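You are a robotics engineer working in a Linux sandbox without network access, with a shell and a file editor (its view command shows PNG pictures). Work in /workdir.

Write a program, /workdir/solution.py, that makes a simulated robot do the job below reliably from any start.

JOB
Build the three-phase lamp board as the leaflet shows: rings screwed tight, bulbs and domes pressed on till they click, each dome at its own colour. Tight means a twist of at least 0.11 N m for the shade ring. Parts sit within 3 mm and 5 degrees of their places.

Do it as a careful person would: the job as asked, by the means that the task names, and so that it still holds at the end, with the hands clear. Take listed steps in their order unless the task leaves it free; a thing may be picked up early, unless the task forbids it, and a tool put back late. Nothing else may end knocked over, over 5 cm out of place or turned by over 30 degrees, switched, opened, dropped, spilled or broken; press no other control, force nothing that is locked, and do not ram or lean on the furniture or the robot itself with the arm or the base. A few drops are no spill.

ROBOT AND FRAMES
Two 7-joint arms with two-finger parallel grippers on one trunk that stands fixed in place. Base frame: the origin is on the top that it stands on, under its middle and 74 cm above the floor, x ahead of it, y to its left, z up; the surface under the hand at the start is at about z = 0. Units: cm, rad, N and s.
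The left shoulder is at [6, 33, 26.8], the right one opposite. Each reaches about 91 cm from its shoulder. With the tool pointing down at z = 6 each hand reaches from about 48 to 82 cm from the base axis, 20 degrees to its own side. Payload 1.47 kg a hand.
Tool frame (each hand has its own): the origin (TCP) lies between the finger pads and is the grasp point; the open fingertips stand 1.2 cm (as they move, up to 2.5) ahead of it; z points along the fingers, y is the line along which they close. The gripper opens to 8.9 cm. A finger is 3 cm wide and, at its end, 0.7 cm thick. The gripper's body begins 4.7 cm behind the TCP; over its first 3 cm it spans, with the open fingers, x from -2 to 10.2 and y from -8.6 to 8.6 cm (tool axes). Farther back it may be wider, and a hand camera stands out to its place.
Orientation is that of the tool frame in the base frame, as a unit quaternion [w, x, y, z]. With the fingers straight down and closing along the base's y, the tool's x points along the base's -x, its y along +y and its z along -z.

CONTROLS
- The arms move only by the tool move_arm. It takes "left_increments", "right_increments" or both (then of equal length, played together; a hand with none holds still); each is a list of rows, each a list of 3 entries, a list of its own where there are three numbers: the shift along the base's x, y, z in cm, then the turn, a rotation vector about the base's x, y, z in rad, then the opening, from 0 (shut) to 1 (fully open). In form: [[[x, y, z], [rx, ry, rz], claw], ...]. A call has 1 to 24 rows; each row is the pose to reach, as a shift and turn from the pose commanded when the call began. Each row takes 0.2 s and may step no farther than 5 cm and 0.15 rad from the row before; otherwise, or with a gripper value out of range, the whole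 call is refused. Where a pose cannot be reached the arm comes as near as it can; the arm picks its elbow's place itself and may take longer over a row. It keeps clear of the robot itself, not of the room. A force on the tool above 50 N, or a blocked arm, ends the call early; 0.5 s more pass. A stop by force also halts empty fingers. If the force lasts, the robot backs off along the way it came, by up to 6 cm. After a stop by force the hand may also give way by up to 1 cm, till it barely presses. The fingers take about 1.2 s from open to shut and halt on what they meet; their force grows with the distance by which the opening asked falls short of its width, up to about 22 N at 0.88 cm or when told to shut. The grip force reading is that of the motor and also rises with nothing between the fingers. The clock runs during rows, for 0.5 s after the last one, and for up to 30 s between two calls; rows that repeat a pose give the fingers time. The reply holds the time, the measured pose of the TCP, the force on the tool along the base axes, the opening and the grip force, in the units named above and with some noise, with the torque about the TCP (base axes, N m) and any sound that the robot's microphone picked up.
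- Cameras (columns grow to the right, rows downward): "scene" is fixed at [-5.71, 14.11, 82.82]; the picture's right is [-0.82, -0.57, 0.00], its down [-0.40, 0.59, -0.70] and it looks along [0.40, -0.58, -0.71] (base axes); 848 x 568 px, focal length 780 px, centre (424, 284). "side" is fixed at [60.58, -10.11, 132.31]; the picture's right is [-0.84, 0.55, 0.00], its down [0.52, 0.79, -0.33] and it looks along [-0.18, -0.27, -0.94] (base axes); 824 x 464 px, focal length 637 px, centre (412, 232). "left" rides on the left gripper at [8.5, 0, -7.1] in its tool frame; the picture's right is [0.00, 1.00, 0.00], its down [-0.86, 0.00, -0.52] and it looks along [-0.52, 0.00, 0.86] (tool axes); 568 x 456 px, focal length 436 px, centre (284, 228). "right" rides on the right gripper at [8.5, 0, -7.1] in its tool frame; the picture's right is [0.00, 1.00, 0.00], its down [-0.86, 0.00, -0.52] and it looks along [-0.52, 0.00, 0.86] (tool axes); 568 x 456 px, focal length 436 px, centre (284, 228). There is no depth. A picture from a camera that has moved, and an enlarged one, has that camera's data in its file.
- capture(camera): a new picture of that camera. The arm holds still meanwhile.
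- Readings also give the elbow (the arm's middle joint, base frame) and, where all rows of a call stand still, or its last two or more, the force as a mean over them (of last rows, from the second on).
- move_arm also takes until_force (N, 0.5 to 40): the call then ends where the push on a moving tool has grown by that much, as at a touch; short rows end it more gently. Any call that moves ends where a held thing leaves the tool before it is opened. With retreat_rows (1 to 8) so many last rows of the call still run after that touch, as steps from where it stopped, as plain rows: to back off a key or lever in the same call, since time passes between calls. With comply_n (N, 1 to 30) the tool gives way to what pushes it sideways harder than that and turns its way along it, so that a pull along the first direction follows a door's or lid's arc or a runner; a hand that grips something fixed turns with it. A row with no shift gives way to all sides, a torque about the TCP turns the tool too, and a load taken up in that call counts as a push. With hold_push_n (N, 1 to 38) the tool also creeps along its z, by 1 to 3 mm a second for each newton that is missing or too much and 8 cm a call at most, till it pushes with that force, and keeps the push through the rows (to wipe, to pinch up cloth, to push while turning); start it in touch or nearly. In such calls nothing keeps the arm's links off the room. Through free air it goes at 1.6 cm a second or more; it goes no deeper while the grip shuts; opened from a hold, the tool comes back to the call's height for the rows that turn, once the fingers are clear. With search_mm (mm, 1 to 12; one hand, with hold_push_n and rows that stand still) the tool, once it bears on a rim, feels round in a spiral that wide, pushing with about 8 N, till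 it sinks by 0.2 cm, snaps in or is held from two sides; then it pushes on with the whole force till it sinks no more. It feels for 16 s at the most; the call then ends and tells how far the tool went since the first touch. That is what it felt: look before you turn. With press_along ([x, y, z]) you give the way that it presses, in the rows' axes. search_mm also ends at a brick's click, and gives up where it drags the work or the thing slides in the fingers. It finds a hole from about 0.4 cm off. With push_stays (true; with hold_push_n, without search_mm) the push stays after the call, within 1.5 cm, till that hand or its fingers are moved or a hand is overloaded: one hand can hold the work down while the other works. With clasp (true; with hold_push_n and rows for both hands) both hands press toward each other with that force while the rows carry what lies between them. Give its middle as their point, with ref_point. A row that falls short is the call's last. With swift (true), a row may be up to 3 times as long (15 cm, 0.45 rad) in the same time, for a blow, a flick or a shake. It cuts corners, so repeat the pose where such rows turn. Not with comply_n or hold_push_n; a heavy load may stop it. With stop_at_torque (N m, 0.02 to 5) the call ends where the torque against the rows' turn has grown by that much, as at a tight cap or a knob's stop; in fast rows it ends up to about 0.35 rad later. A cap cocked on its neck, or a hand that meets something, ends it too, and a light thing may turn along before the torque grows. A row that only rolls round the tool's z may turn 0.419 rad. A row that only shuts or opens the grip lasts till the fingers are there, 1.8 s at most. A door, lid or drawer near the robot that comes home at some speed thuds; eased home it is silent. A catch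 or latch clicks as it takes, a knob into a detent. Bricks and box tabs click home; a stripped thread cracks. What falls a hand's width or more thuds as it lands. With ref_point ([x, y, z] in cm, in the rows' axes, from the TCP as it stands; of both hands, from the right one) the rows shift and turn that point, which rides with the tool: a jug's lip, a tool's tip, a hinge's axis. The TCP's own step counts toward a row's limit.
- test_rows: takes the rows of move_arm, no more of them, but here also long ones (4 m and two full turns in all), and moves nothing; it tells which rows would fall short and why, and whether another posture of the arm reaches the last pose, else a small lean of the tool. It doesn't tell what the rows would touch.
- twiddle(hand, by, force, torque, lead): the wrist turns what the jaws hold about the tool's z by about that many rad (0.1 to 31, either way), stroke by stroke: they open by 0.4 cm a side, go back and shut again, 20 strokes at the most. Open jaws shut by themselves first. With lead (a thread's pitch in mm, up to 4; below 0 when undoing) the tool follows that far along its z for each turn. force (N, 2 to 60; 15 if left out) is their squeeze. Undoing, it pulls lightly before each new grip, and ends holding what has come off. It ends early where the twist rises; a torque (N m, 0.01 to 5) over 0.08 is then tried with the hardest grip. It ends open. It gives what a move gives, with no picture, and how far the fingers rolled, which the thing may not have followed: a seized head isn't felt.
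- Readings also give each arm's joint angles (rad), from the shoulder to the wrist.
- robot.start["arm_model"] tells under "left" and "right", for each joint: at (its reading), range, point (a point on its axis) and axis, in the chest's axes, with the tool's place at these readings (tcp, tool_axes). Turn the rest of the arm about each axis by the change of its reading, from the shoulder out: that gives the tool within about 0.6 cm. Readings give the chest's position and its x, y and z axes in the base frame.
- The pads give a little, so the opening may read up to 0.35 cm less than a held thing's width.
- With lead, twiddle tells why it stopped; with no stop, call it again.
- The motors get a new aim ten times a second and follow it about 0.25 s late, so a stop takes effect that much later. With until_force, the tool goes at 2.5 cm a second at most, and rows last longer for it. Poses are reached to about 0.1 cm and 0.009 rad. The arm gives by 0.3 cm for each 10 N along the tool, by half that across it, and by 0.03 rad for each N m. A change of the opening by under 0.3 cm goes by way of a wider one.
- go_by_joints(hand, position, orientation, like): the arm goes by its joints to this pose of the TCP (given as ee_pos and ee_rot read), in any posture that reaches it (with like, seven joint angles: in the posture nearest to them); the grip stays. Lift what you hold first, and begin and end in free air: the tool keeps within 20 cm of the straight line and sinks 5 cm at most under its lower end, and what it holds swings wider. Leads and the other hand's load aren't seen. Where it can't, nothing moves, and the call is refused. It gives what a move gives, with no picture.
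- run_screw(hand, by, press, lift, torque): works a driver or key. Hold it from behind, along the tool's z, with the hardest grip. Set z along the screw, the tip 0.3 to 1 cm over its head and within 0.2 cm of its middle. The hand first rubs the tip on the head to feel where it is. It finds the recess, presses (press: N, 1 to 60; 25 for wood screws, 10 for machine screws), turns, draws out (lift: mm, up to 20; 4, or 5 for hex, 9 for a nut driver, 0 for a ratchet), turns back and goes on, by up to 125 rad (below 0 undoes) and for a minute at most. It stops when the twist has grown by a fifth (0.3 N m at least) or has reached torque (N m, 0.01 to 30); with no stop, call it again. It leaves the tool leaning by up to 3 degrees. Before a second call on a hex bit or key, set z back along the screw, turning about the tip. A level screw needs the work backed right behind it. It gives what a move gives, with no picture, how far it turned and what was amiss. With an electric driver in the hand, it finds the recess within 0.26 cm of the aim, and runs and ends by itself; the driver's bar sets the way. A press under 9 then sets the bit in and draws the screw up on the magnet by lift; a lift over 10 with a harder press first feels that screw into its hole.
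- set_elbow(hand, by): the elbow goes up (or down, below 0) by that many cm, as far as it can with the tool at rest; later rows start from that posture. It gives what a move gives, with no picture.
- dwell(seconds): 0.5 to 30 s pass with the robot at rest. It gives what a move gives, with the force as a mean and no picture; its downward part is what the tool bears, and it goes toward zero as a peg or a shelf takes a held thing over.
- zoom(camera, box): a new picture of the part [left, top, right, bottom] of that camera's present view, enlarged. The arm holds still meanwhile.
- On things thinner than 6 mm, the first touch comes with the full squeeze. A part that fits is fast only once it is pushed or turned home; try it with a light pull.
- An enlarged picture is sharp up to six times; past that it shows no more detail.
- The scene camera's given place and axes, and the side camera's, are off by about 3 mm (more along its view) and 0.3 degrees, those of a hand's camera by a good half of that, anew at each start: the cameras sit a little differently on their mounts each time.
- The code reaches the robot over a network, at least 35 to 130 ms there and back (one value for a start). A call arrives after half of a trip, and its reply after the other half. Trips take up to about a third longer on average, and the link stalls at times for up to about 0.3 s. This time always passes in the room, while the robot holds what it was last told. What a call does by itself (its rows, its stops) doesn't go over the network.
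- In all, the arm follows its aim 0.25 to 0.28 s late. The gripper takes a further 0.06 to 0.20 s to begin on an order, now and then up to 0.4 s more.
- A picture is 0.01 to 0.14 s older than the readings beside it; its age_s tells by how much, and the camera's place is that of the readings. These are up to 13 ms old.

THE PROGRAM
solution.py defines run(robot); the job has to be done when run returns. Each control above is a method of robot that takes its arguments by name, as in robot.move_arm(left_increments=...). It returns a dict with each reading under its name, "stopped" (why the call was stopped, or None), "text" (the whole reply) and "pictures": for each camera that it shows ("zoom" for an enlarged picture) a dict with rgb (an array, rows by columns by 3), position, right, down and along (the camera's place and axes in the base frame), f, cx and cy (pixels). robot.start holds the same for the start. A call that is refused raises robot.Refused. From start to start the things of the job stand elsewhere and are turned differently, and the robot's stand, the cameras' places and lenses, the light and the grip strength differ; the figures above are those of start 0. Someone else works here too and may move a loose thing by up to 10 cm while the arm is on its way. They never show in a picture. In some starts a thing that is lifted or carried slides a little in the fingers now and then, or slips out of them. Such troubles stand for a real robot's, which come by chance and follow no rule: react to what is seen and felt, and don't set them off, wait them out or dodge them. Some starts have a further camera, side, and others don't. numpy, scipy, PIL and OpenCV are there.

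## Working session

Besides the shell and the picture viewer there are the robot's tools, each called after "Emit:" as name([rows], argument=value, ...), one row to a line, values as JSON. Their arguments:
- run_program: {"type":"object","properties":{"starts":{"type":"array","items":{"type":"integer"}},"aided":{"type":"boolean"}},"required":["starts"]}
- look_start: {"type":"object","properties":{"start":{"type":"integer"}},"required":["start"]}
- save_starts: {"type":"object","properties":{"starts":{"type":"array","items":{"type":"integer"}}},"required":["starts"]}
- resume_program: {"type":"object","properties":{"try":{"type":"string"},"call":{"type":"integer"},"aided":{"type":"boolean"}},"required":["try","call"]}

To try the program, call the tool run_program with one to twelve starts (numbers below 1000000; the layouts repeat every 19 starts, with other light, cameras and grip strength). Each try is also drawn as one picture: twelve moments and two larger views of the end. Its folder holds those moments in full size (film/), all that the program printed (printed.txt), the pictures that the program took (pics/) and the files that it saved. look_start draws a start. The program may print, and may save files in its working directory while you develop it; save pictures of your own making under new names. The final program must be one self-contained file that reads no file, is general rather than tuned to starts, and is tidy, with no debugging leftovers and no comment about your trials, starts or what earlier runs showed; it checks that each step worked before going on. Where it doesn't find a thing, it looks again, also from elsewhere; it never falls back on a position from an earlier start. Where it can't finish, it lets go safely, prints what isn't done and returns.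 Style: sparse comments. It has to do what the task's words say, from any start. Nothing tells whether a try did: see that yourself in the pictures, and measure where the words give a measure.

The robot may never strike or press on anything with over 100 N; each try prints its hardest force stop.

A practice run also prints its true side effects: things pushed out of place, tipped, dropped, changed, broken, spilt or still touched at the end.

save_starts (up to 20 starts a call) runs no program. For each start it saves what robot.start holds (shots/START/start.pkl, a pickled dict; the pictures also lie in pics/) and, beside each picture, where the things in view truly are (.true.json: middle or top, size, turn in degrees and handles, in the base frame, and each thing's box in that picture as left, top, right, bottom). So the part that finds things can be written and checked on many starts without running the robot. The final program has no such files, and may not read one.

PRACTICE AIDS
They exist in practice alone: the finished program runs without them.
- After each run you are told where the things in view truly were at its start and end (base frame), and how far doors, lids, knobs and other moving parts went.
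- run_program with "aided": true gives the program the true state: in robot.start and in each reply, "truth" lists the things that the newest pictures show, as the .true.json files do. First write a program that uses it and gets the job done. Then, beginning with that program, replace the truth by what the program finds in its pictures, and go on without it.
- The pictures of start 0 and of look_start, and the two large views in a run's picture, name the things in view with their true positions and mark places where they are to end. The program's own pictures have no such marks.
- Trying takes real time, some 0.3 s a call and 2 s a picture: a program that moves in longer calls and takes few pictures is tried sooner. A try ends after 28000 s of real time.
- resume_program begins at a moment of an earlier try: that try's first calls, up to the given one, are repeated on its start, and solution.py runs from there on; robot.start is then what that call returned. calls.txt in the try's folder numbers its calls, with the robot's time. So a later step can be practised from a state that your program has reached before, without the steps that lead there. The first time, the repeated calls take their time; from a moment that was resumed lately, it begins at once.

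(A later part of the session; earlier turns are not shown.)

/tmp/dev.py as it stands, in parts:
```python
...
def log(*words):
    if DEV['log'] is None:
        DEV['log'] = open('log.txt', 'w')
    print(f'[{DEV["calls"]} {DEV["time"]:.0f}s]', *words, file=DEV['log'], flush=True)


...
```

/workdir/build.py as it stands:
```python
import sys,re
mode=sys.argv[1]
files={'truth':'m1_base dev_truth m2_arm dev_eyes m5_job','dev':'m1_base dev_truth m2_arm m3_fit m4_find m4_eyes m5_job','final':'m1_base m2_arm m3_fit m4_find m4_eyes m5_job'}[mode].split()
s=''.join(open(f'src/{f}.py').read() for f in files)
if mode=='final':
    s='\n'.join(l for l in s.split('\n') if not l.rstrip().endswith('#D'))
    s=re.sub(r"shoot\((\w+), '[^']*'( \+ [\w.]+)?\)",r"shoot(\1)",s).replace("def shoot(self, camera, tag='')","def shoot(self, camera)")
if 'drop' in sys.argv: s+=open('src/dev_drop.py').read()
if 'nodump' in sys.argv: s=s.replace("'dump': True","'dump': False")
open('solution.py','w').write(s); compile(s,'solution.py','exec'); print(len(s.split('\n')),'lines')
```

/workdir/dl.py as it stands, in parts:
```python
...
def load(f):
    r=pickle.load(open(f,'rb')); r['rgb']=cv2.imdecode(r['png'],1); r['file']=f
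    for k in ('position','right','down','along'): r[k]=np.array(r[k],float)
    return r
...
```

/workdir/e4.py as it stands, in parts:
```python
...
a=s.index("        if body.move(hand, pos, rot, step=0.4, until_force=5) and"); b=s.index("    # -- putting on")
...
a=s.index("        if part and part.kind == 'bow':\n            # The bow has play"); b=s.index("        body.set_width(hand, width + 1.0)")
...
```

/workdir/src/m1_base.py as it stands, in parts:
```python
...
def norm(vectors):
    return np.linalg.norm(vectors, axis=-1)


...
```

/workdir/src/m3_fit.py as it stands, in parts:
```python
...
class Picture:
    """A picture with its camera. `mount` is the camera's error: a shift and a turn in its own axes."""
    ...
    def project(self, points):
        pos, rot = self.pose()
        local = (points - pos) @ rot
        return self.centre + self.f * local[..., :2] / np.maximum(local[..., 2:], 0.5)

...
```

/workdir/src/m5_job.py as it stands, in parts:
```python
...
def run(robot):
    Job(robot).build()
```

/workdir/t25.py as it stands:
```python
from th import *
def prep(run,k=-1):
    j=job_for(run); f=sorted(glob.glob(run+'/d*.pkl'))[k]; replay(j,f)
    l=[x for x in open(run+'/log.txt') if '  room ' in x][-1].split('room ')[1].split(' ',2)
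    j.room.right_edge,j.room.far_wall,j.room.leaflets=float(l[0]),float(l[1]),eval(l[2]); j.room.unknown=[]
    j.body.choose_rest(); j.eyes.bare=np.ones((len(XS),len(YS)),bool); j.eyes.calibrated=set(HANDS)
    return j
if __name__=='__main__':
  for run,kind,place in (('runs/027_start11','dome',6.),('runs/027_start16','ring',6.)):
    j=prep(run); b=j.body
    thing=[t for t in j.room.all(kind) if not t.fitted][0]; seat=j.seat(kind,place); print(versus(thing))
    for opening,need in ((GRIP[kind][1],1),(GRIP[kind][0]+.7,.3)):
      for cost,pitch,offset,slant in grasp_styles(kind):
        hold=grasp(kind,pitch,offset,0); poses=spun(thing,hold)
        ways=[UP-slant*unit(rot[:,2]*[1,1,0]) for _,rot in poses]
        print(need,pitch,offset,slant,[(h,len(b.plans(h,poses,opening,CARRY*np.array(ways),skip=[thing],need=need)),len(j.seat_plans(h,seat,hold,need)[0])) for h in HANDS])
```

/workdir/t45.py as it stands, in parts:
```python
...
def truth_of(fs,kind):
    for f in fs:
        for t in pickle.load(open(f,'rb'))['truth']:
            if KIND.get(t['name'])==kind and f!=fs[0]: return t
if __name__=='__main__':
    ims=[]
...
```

Emit:
run_program(starts=[2,4,6,8], aided=true)

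```text
start 2: the program ran to its end; ended at 1812 s after 924 calls; force stops 0; side effects: none; picture: runs/039_start2/film.png
truly, at the start (base frame, cm): lamp board middle [35.6, -19.0, 3.5], turned -92.0 degrees; front plate middle [19.2, -20.0, 1.4], turned -94.0 degrees; guard bow middle [38.7, -38.4, 6.6], turned -15.0 degrees; shade ring middle [10.7, -4.8, 0.6], turned -112.0 degrees; push-in bulb middle [45.3, -11.8, 2.3], turned -51.0 degrees; red lamp dome middle [29.0, -2.1, 2.9], turned -112.0 degrees; shade ring middle [26.6, -10.5, 0.6], turned -91.0 degrees; push-in bulb middle [45.2, -20.7, 2.7], turned -85.0 degrees; yellow lamp dome middle [43.5, 6.8, 2.9], turned -89.0 degrees; shade ring middle [38.5, -3.1, 0.6], turned -118.0 degrees; push-in bulb middle [50.5, -26.6, 2.3], turned 155.0 degrees; blue lamp dome middle [34.5, 6.1, 2.9], turned -28.0 degrees; lamp board leaflet middle [63.4, -19.5, 13.3], turned -90.0 degrees; bulb block middle [45.2, -20.7, 0.7], turned -85.0 degrees; fuse holder middle [35.5, 17.0, 0.9], turned -87.0 degrees; guard stand middle [38.7, -38.4, 1.8], turned -15.0 degrees
truly, at the end (base frame, cm): lamp board middle [35.6, -19.0, 3.5], turned -92.0 degrees; front plate middle [25.5, -20.1, 0.9], turned -93.0 degrees; guard bow middle [35.5, -19.0, 7.7], turned 88.0 degrees; shade ring middle [10.7, -4.8, 0.6], turned -112.0 degrees; push-in bulb middle [45.3, -11.8, 2.3], turned -51.0 degrees; red lamp dome middle [29.0, -2.1, 2.9], turned -112.0 degrees; shade ring middle [26.6, -10.5, 0.6], turned -91.0 degrees; push-in bulb middle [52.2, -20.3, 1.1], turned 161.0 degrees; yellow lamp dome middle [43.5, 6.8, 2.9], turned -89.0 degrees; shade ring middle [38.5, -3.1, 0.6], turned -118.0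 degrees; push-in bulb middle [50.5, -26.6, 2.3], turned 156.0 degrees; blue lamp dome middle [34.5, 6.1, 2.9], turned -28.0 degrees; 6 A stock carton lid middle [10.0, -66.3, 47.2], turned to -0.0 degrees (shut 0.0, open 170.0); stock carton middle [10.0, -67.0, 44.0], turned -180.0 degrees
truly, parts that move: 6 A stock carton lid turns from 0 (shut) to 170 (open) degrees: -0 at the start, -0 to -0 on the way, -0 at the end
Trouble: test drop
Trouble: the plate cannot be reached
Trouble: the plate cannot be reached
Trouble: the plate cannot be reached
Trouble: the plate cannot be reached
Trouble: the plate cannot be reached
Trouble: the plate cannot be reached
Trouble: the plate cannot be reached
plate False
Trouble: test drop
bow True

start 4: the program ran to its end; ended at 1773 s after 992 calls; force stops 0; side effects: none; picture: runs/039_start4/film.png
truly, at the start (base frame, cm): lamp board middle [35.9, -29.0, 3.5], turned -82.0 degrees; front plate middle [19.2, -29.7, 1.4], turned -91.0 degrees; guard bow middle [24.0, -48.3, 6.6], turned -13.0 degrees; shade ring middle [14.9, -12.0, 0.6], turned 102.0 degrees; push-in bulb middle [50.9, -23.2, 2.3], turned -18.0 degrees; red lamp dome middle [34.7, -3.3, 2.9], turned 178.0 degrees; shade ring middle [38.9, -11.2, 0.6], turned -113.0 degrees; push-in bulb middle [50.6, -31.6, 2.3], turned 140.0 degrees; yellow lamp dome middle [48.7, -4.2, 2.9], turned 128.0 degrees; shade ring middle [46.8, -13.0, 0.6], turned -156.0 degrees; push-in bulb middle [45.6, -46.8, 2.3], turned 62.0 degrees; blue lamp dome middle [27.6, -8.8, 2.9], turned 159.0 degrees; fan regulator middle [45.0, 14.3, 2.0], turned -90.0 degrees; fuse holder middle [35.5, 7.0, 0.9], turned -87.0 degrees; clip-in socket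 middle [35.5, 14.3, 0.8], turned -93.0 degrees; lamp board leaflet middle [63.4, -29.5, 13.3], turned -90.0 degrees
truly, at the end (base frame, cm): 
Trouble: test drop
Trouble: the fingers met something beside the plate
plate True
Trouble: test drop
Trouble: the bow cannot be reached
Trouble: the bow cannot be reached
Trouble: the bow cannot be reached
Trouble: the bow cannot be reached
Trouble: the bow cannot be reached
Trouble: the bow cannot be reached
Trouble: the bow cannot be reached
bow False

start 6: the program ran to its end; ended at 2239 s after 1258 calls; force stops 0; side effects: none; picture: runs/039_start6/film.png
truly, at the start (base frame, cm): lamp board middle [32.3, -16.8, 3.5], turned -91.0 degrees; front plate middle [15.9, -14.1, 1.4], turned -107.0 degrees; guard bow middle [34.8, -36.5, 6.6], turned 3.0 degrees; shade ring middle [12.8, 6.0, 0.6], turned -120.0 degrees; push-in bulb middle [44.1, -6.8, 2.3], turned -32.0 degrees; red lamp dome middle [23.0, 10.1, 2.9], turned -92.0 degrees; shade ring middle [31.8, 5.2, 0.6], turned 38.0 degrees; push-in bulb middle [44.9, -13.6, 2.3], turned 150.0 degrees; yellow lamp dome middle [33.9, 12.1, 2.9], turned -4.0 degrees; shade ring middle [43.5, 2.8, 0.6], turned -68.0 degrees; push-in bulb middle [41.1, -18.3, 2.7], turned -89.0 degrees; blue lamp dome middle [8.1, 15.3, 2.9], turned -104.0 degrees; fan regulator middle [40.0, 29.3, 2.0], turned -90.0 degrees; fuse holder middle [30.5, 22.0, 0.9], turned -87.0 degrees; lamp board leaflet middle [58.4, -13.6, 13.3], turned -91.0 degrees; guard stand middle [34.8, -36.5, 1.8], turned 3.0 degrees
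truly, at the end (base frame, cm): lamp board middle [33.4, -17.2, 3.5], turned -87.0 degrees; front plate middle [22.8, -13.2, 0.2], turned -104.0 degrees; guard bow middle [39.4, -32.8, 4.6], turned 12.0 degrees; shade ring middle [12.8, 6.0, 0.6], turned -120.0 degrees; push-in bulb middle [44.1, -6.8, 2.3], turned -32.0 degrees; red lamp dome middle [23.0, 10.1, 2.9], turned -92.0 degrees; shade ring middle [31.8, 5.2, 0.6], turned 38.0 degrees; push-in bulb middle [44.9, -13.6, 2.3], turned 150.0 degrees; yellow lamp dome middle [33.9, 12.1, 2.9], turned -4.0 degrees; shade ring middle [43.5, 2.8, 0.6], turned -68.0 degrees; push-in bulb middle [41.8, -18.3, 2.7], turned -80.0 degrees; blue lamp dome middle [8.1, 15.3, 2.9], turned -104.0 degrees
Trouble: test drop
Trouble: the fingers met something beside the plate
Trouble: the fingers met something beside the plate
Trouble: the fingers met something beside the plate
Trouble: the fingers met something beside the plate
Trouble: the fingers met something beside the plate
Trouble: the fingers met something beside the plate
Trouble: the fingers met something beside the plate
plate False
Trouble: test drop
Trouble: the bow cannot be reached
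Trouble: the bow cannot be reached
Trouble: the bow cannot be reached
Trouble: the bow cannot be reached
Trouble: the bow cannot be reached
Trouble: the bow cannot be reached
Trouble: the bow is not where it was
bow False

start 8: the program ran to its end; ended at 832 s after 475 calls; force stops 0; side effects: pl bulb on the floor; picture: runs/039_start8/film.png
truly, at the start (base frame, cm): lamp board middle [34.6, -21.2, 3.5], turned -93.0 degrees; front plate middle [20.7, -18.5, 1.4], turned -82.0 degrees; guard bow middle [32.7, -38.6, 6.6], turned -3.0 degrees; shade ring middle [23.1, 1.8, 0.6], turned -177.0 degrees; push-in bulb middle [51.0, -16.7, 2.3], turned 12.0 degrees; red lamp dome middle [35.0, 9.8, 2.9], turned 34.0 degrees; shade ring middle [37.6, -2.5, 0.6], turned 170.0 degrees; push-in bulb middle [43.1, -21.2, 2.3], turned -68.0 degrees; yellow lamp dome middle [45.0, 9.7, 2.9], turned 37.0 degrees; shade ring middle [47.7, -0.9, 0.6], turned 2.0 degrees; push-in bulb middle [46.6, -28.8, 2.3], turned -32.0 degrees; blue lamp dome middle [13.1, 5.6, 2.9], turned -107.0 degrees; fuse holder middle [35.5, 17.0, 0.9], turned -87.0 degrees; guard stand middle [32.7, -38.6, 1.8], turned -3.0 degrees; neon indicator middle [26.0, 17.0, 1.1], turned -94.0 degrees; bulb block middle [45.6, -15.7, 0.7], turned -84.0 degrees
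truly, at the end (base frame, cm): lamp board middle [34.6, -21.1, 3.5], turned -93.0 degrees; front plate middle [34.6, -21.0, 4.2], turned -93.0 degrees; guard bow middle [40.2, -26.0, 3.9], turned 46.0 degrees; shade ring middle [23.1, 1.8, 0.6], turned -177.0 degrees; push-in bulb middle [51.0, -16.7, 2.3], turned 12.0 degrees; red lamp dome middle [35.0, 9.8, 2.9], turned 34.0 degrees; shade ring middle [37.6, -2.5, 0.6], turned 170.0 degrees; push-in bulb middle [43.1, -21.2, 2.3], turned -68.0 degrees; yellow lamp dome middle [45.0, 9.7, 2.9], turned 37.0 degrees; shade ring middle [47.7, -0.9, 0.6], turned 2.0 degrees; push-in bulb middle [59.0, -53.2, -72.9], turned -75.0 degrees; blue lamp dome middle [13.1, 5.6, 2.9], turned -107.0 degrees; 6 A stock carton lid middle [10.0, -66.3, 47.2], turned to -0.0 degrees (shut 0.0, open 170.0); stock carton middle [10.0, -67.0, 44.0], turned -180.0 degrees
truly, parts that move: 6 A stock carton lid turns from 0 (shut) to 170 (open) degrees: -0 at the start, -0 to -0 on the way, -0 at the end
Trouble: test drop
plate True
Trouble: test drop
Trouble: the bow is not where it was
Trouble: the bow is not where it was
Trouble: the bow is not where it was
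Trouble: the bow is not where it was
Trouble: the bow is not where it was
Trouble: the bow is not where it was
Trouble: the bow is not where it was
bow False
```

```bash
cd /workdir && python3 build.py final >/dev/null; f(){ grep -v -E "stock (ring|bulb|[a-z]*dome|stand)|rated|wood|  board " $1 | sed -n "/DROPPED $2/,\$p" | head -$3 | cut -c1-200; }; echo == 2 bow; f runs/039_start2/log.txt bow 24 | grep -v lower; echo == 2 plate; f runs/039_start2/log.txt plate 7 | tail -5; echo == 4 bow;  f runs/039_start4/log.txt bow 7 | tail -5; echo == 6 plate; f runs/039_start6/log.txt plate 12 | tail -10; echo == 6 bow; f runs/039_start6/log.txt bow 8 | tail -5; echo == 8; f runs/039_start8/log.txt bow 12 | tail -9
```

```text
== 2 bow
[708 1407s] DROPPED bow 0.38
[708 1407s] TROUBLE test drop
[736 1450s]   propped [ 25.55 -20.11   1.04] 3 [0.98 1.   1.   0.2 ] plate [ 25.52 -20.09   0.86] yaw 87.0 tilt 3.9 | err [0.01 0.   0.16] yaw -93.0 tilt 4
[736 1450s]   stock plate [ 25.52 -20.09   0.86] yaw 87.0 tilt 3.9 | err [0.01 0.   0.16] yaw -93.0 tilt 4
[736 1450s]   stock MISSING  ring 1
[752 1498s]    posture right [ 0.98 -0.    0.    2.16 -0.82  1.55  2.3 ] [ 0.59  0.    0.39  2.16 -0.82  1.54  2.3 ] [ 0.2  -0.01 -0.04  1.94 -0.02  1.11  0.18] [ 0.98 -0.    0.    2.16 -0.82  1.55  2
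[754 1501s]    posture right [ 0.98 -0.    0.    2.16 -0.82  1.55  2.3 ] [ 0.59  0.    0.39  2.15 -0.82  1.55  2.3 ] [ 0.58 -0.03  0.37  2.14 -0.81  1.57  2.25] [ 0.98 -0.    0.    2.16 -0.82  1.55  2
[756 1503s]    posture right [ 0.98 -0.    0.    2.16 -0.82  1.55  2.3 ] [ 0.59 -0.    0.39  2.16 -0.82  1.54  2.3 ] [ 0.6  -0.02  0.4   2.1  -0.8   1.61  2.25] [ 0.98 -0.    0.    2.16 -0.82  1.55  2
[758 1505s]    posture right [ 0.98 -0.    0.    2.16 -0.82  1.55  2.3 ] [ 0.59 -0.    0.39  2.16 -0.82  1.54  2.3 ] [ 0.59 -0.    0.39  2.16 -0.82  1.54  2.3 ] [ 0.98 -0.    0.    2.16 -0.82  1.55  2
[762 1509s]   propped [ 47.32 -25.02   1.35] 3 [0.85 0.83 1.   0.08] bow [ 54.7  -21.5   10.13] yaw 115.3 tilt 134.3 | err [-0.08  0.03 -0.07] yaw -65.0 tilt 134
[762 1509s]   stock bow [ 54.7  -21.5   10.13] yaw 115.3 tilt 134.3 | err [-0.08  0.03 -0.07] yaw -65.0 tilt 134
[808 1600s]   propped [ 25.55 -20.11   1.04] 3 [0.98 1.   1.   0.19] plate [ 25.52 -20.16   0.84] yaw 87.0 tilt 4.3 | err [ 0.01 -0.07  0.14] yaw -93.0 tilt 4
[808 1600s]   stock plate [ 25.52 -20.16   0.84] yaw 87.0 tilt 4.3 | err [ 0.01 -0.07  0.14] yaw -93.0 tilt 4
[808 1600s]   stock MISSING  ring 1
[824 1679s]    posture right [ 0.98 -0.    0.    2.16 -0.82  1.55  2.3 ] [ 0.59  0.    0.39  2.16 -0.82  1.54  2.3 ] [ 0.2  -0.01 -0.04  1.94 -0.02  1.12  0.17] [ 0.98 -0.    0.    2.16 -0.82  1.55  2
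[826 1682s]    posture right [ 0.98 -0.    0.    2.16 -0.82  1.55  2.3 ] [ 0.59 -0.    0.39  2.16 -0.82  1.54  2.3 ] [ 0.61 -0.02  0.41  2.09 -0.8   1.62  2.26] [ 0.98 -0.    0.    2.16 -0.82  1.55  2
[830 1685s]   propped [ 47.32 -25.02   1.35] 3 [0.82 0.83 1.   0.07] bow [ 54.71 -21.47  10.09] yaw 115.2 tilt 134.2 | err [-0.07  0.04 -0.09] yaw -65.0 tilt 134
[830 1685s]   stock bow [ 54.71 -21.47  10.09] yaw 115.2 tilt 134.2 | err [-0.07  0.04 -0.09] yaw -65.0 tilt 134
[830 1685s] STEP fit ('bow', 0.0)
[830 1685s]   grasp bow [ 54.71 -21.47  10.09] right 3.3 Style(cost=0.22999999999999998, pitch=0, offset=2.3, slant=0, lean=0) 3.4 [0. 0. 1.] [ 0.25 -0.1   0.    2.35 -0.    0.89 -1.76]
[835 1700s]   refine [0.91 0.51 1.   0.28] bow [ 54.74 -21.51  10.15] yaw 115.2 tilt 134.2 | err [-0.04 -0.   -0.03] yaw -65.0 tilt 134
[838 1703s]   confirm [0.92 0.33 1.   0.4 ] [0. 0. 0.] bow [ 54.74 -21.51  10.15] yaw 115.2 tilt 134.2 | err [-0.04 -0.   -0.03] yaw -65.0 tilt 134
[839 1706s]   grasp bow [ 54.74 -21.51  10.15] right 3.5 Style(cost=0.22999999999999998, pitch=0, offset=2.3, slant=0, lean=0) 3.4 [0. 0. 1.] [ 0.24 -0.1   0.    2.35 -0.01  0.89 -1.76]
[843 1709s]   refine [0.92 0.5  1.   0.28] bow [ 54.7  -21.52  10.19] yaw 115.2 tilt 134.5 | err [-0.06 -0.02 -0.02] yaw -65.0 tilt 134
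== 2 plate
[101 164s]   propped [ 25.38 -20.27   0.89] 3 [0.98 1.   1.   0.2 ] plate [ 25.54 -20.09   0.86] yaw 87.0 tilt 4.0 | err [ 0.03 -0.01  0.16] yaw -93.0 tilt 4
[101 164s]   stock plate [ 25.54 -20.09   0.86] yaw 87.0 tilt 4.0 | err [ 0.03 -0.01  0.16] yaw -93.0 tilt 4
[101 164s]   stock MISSING  ring 1
[101 164s]   stock bow [ 38.62 -38.34   0.45] yaw 164.9 tilt 0.0 | err [-0.08  0.06  0.  ] yaw -15.0 tilt 0
[147 254s]   propped [ 25.54 -20.19   1.03] 3 [0.98 1.   1.   0.2 ] plate [ 25.5  -20.15   0.81] yaw 87.0 tilt 3.8 | err [-0.   -0.06  0.11] yaw -93.0 tilt 4
== 4 bow
[256 385s]   propped [ 32.47 -31.14  -2.12] 3 [0.33 0.43 1.   0.29] bow [ 31.55 -32.83  12.99] yaw 97.1 tilt 173.1 | err [ 7.67 16.2   0.28] yaw -13.0 tilt 0 BIGERR
[268 400s]   propped [ 40.24 -26.73  -1.67] 3 [0.46 0.65 0.08 0.13] bow [ 39.26 -25.73  12.34] yaw 96.9 tilt 173.8 | err [15.87 22.31 -0.38] yaw -13.0 tilt 0 BIGERR
[282 424s]   propped [ 22.01 -55.72   0.37] 3 [0.56 0.83 0.94 0.26] bow [ 18.07 -66.4    1.04] yaw 158.4 tilt 90.7 | err [ -3.67 -12.38  -5.64] yaw -13.0 tilt 0 BIGERR
[293 441s]   propped [ 22.14 -45.64  -0.42] 3 [0.71 0.46 1.   0.34] bow [ 23.66 -47.22 -11.17] yaw 168.1 tilt 11.4 | err [ -1.25   1.89 -11.74] yaw -13.0 tilt 0 BIGERR
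[293 441s]   stock MISSING  bow 1
== 6 plate
[106 173s]   propped [ 22.69 -13.09   0.66] 3 [1.   1.   1.   0.28] plate [ 22.61 -13.05   0.6 ] yaw 74.2 tilt 14.3 | err [ 0.06  0.03 -0.01] yaw -106.0 tilt 12
[106 173s]   stock plate [ 22.61 -13.05   0.6 ] yaw 74.2 tilt 14.3 | err [ 0.06  0.03 -0.01] yaw -106.0 tilt 12
[106 173s]   stock bow [ 34.73 -36.48   0.45] yaw 2.8 tilt 0.0 | err [-0.07  0.02 -0.  ] yaw 3.0 tilt 0
[106 173s] STEP fit ('plate', 0.0)
[106 173s]   grasp plate [ 22.61 -13.05   0.6 ] right -0.3 Style(cost=1.0, pitch=0.2, offset=-6, slant=0, lean=0) 6.5 [0. 0. 1.] [ 0.16 -0.9   0.66  2.82  0.38  1.3   2.28]
[115 194s]   refine [0.94 1.   1.   0.21] plate [ 22.62 -13.08   0.53] yaw 74.2 tilt 12.6 | err [ 0.06  0.01 -0.08] yaw -106.0 tilt 12
[118 197s]   confirm [0.93 0.69 1.   0.23] [-0.05 -0.12  0.1 ] plate [ 22.56 -13.2    0.63] yaw 74.2 tilt 12.7 | err [ 0.   -0.11  0.03] yaw -106.0 tilt 12
[121 201s] TROUBLE the fingers met something beside the plate
[155 252s]   propped [ 22.7  -13.06   0.67] 3 [0.99 1.   1.   0.26] plate [ 22.62 -13.07   0.61] yaw 74.4 tilt 13.2 | err [0.06 0.02 0.01] yaw -105.0 tilt 12
[155 252s]   stock plate [ 22.62 -13.07   0.61] yaw 74.4 tilt 13.2 | err [0.06 0.02 0.01] yaw -105.0 tilt 12
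== 6 bow
[468 762s]   stock plate [ 22.89 -13.23   0.27] yaw 75.9 tilt 5.4 | err [ 0.07 -0.02  0.27] yaw -104.0 tilt 0
[492 811s]   propped [ 38.92 -14.93   2.17] 3 [0.52 0.79 0.69 0.1 ] bow [ 36.81 -16.08  12.86] yaw 93.1 tilt 169.1 | err [-1.48 17.07  2.23] yaw 12.0 tilt 136 BIGERR
[505 831s]   propped [ 38.37 -28.89   2.23] 3 [0.61 0.73 0.88 0.24] bow [ 41.09 -40.48   1.02] yaw 12.4 tilt 91.9 | err [ 0.36 -1.68 -3.78] yaw 12.0 tilt 136 BIGERR
[518 850s]   propped [32.42 -5.66  1.4 ] 3 [0.46 0.82 0.47 0.2 ] bow [ 33.73 -16.5    4.63] yaw 2.6 tilt 94.7 | err [-5.98 22.42 -0.47] yaw 12.0 tilt 136 BIGERR
[518 850s]   stock MISSING  bow 1
== 8
[199 330s]   stock bow [ 36.67 -22.66   7.54] yaw 46.4 tilt 126.7 | err [ 0.02 -0.08 -0.04] yaw 46.0 tilt 126
[199 330s] STEP fit ('bow', 0.0)
[199 330s]   grasp bow [ 36.67 -22.66   7.54] right 3.3 Style(cost=0.22999999999999998, pitch=0, offset=2.3, slant=0, lean=0) 3.4 [0. 0. 1.] [ 0.14 -0.16  0.    2.42 -0.01  0.9  -0.66]
[204 341s]   refine FAILED [0.84 0.41 1.   0.43] bow [ 36.67 -22.66   7.54] yaw 46.4 tilt 126.7 | err [ 0.02 -0.08 -0.04] yaw 46.0 tilt 126
[204 341s] TROUBLE the bow is not where it was
[242 412s]   propped [ 43.48 -28.93   2.74] 3 [0.85 0.83 1.   0.08] bow [ 36.63 -22.63   7.49] yaw 46.5 tilt 126.3 | err [ 0.   -0.06 -0.05] yaw 46.0 tilt 126
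[242 412s]   stock bow [ 36.63 -22.63   7.49] yaw 46.5 tilt 126.3 | err [ 0.   -0.06 -0.05] yaw 46.0 tilt 126
[242 412s] STEP fit ('bow', 0.0)
[242 412s]   grasp bow [ 36.63 -22.63   7.49] right 3.2 Style(cost=0.22999999999999998, pitch=0, offset=2.3, slant=0, lean=0) 3.4 [0. 0. 1.] [ 0.14 -0.16  0.    2.42 -0.    0.9  -0.66]
```

```bash
cd /workdir && cat > t49.py <<'E'
from t45 import *
def shot(run,kind,tag='view',after=None):
    L=open(run+'/log.txt').read().split('\n'); k=[n for n,l in enumerate(L) if 'DROPPED '+kind in l][-1]
    call=int([l for l in L[k:] if 'TROUBLE' in l][1].split()[0][1:])
    fs=[f for f in sorted(glob.glob(run+'/d*.pkl')) if pickle.load(open(f,'rb'))['call']<=call][-9:]
    t=truth_of(fs,kind); best=None
    for f in fs:
        d=load(f); p=Picture(d); u=p.project(np.array(t['centre'])); s=norm(u-[284,228])+300*abs(d['along'][2]+1)
        if best is None or s<best[0]: best=s,d,u
    _,d,u=best; x,y=np.clip(u-[200,170],0,[568-400,456-340]).astype(int)
    im=np.ascontiguousarray(np.clip(d['rgb'][y:y+340,x:x+400,::-1]*1.2,0,255).astype(np.uint8)); cv2.putText(im,f'{run[-8:]} {kind} {t["tilt"]}',(4,16),0,0.55,(0,255,255),1); return im
if __name__=='__main__':
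    ims=[shot(f'runs/{sys.argv[1]}_start{a[1:]}',{'p':'plate','b':'bow'}[a[0]]) for a in sys.argv[2:]]
    while len(ims)%3: ims.append(0*ims[0])
    cv2.imwrite('v/a.png',np.vstack([np.hstack(ims[k:k+3]) for k in range(0,len(ims),3)]))
E
python3 t49.py 039 p2 p6 p4 b4 b6 b8
```

```text
(no output)
```

View /workdir/v/a.png

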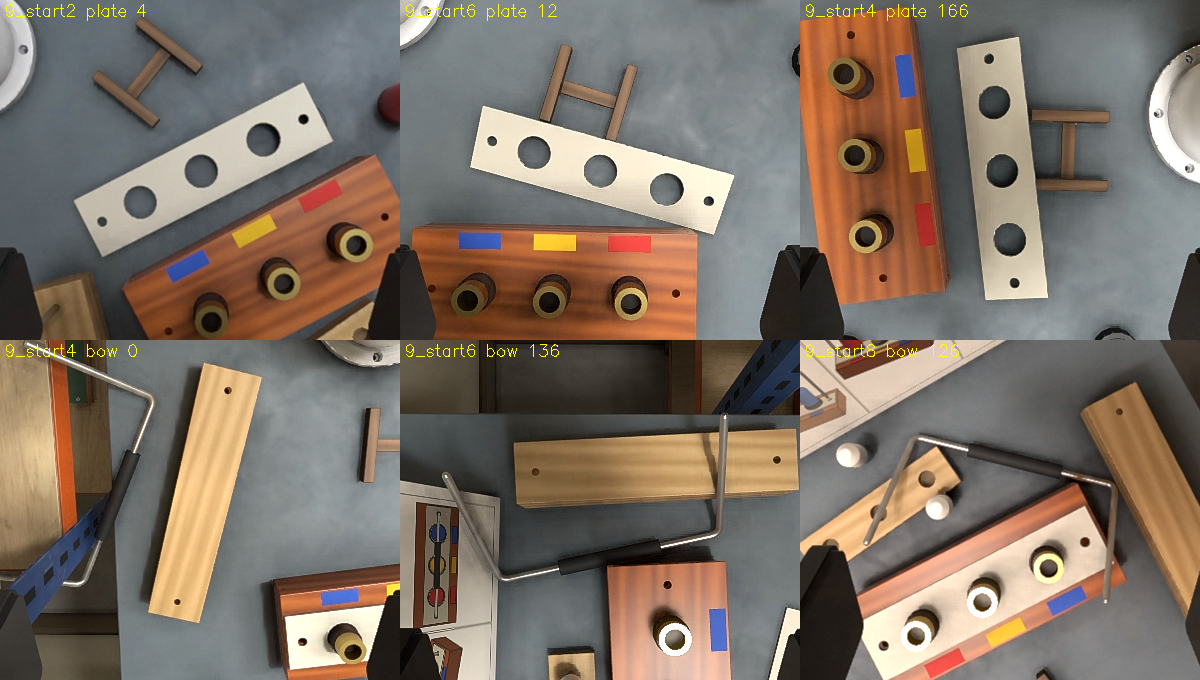

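```bash
cd /workdir && ls && wc -l src/*.py solution.py && cat build.py && cat ed.py
```

```text
build.py
dl.py
e1.py
e2.py
e3.py
e4.py
e5.py
ed.py
exp.py
geo.py
kin0.py
lib0.py
mont.py
mounts.pkl
pics
runs
shots
solution.py
solution_aided.py
sph.py
src
src_aided
src_bak_028
src_bak_034
src_bak_035
src_bak_037
st.py
start0
t10.py
t11.py
t12.py
t13.py
t14.py
t15.py
t16.py
t17.py
t18.py
t19.py
t2.py
t20.py
t21.py
t22.py
t23.py
t23b.py
t23c.py
t24.py
t25.py
t26.py
t27.py
t28.py
t29.py
t3.py
t30.py
t31.py
t32.py
t33.py
t34.py
t35.py
t36.py
t37.py
t38.py
t39.py
t4.py
t40.py
t41.py
t42.py
t43.py
t44.py
t45.py
t46.py
t47.py
t48.py
t49.py
t5.py
t6.py
t7.py
t8.py
t9.py
t_plan.py
tf.py
th.py
v
    44 src/dev_drop.py
    27 src/dev_drop_round.py
   105 src/dev_eyes.py
    57 src/dev_truth.py
   209 src/m1_base.py
   398 src/m2_arm.py
   314 src/m3_fit.py
   350 src/m4_eyes.py
   304 src/m4_find.py
   604 src/m5_job.py
  2137 solution.py
  4549 total
import sys,re
mode=sys.argv[1]
files={'truth':'m1_base dev_truth m2_arm dev_eyes m5_job','dev':'m1_base dev_truth m2_arm m3_fit m4_find m4_eyes m5_job','final':'m1_base m2_arm m3_fit m4_find m4_eyes m5_job'}[mode].split()
s=''.join(open(f'src/{f}.py').read() for f in files)
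if mode=='final':
    s='\n'.join(l for l in s.split('\n') if not l.rstrip().endswith('#D'))
    s=re.sub(r"shoot\((\w+), '[^']*'( \+ [\w.]+)?\)",r"shoot(\1)",s).replace("def shoot(self, camera, tag='')","def shoot(self, camera)")
if 'drop' in sys.argv: s+=open('src/dev_drop.py').read()
if 'nodump' in sys.argv: s=s.replace("'dump': True","'dump': False")
open('solution.py','w').write(s); compile(s,'solution.py','exec'); print(len(s.split('\n')),'lines')
def sub(f,a,b):
    s=open(f).read(); assert s.count(a)==1,(f,a,s.count(a)); open(f,'w').write(s.replace(a,b))
B='src/m1_base.py'; A='src/m2_arm.py'; E='src/m4_eyes.py'; F='src/m4_find.py'; T='src/m3_fit.py'; J='src/m5_job.py'
```

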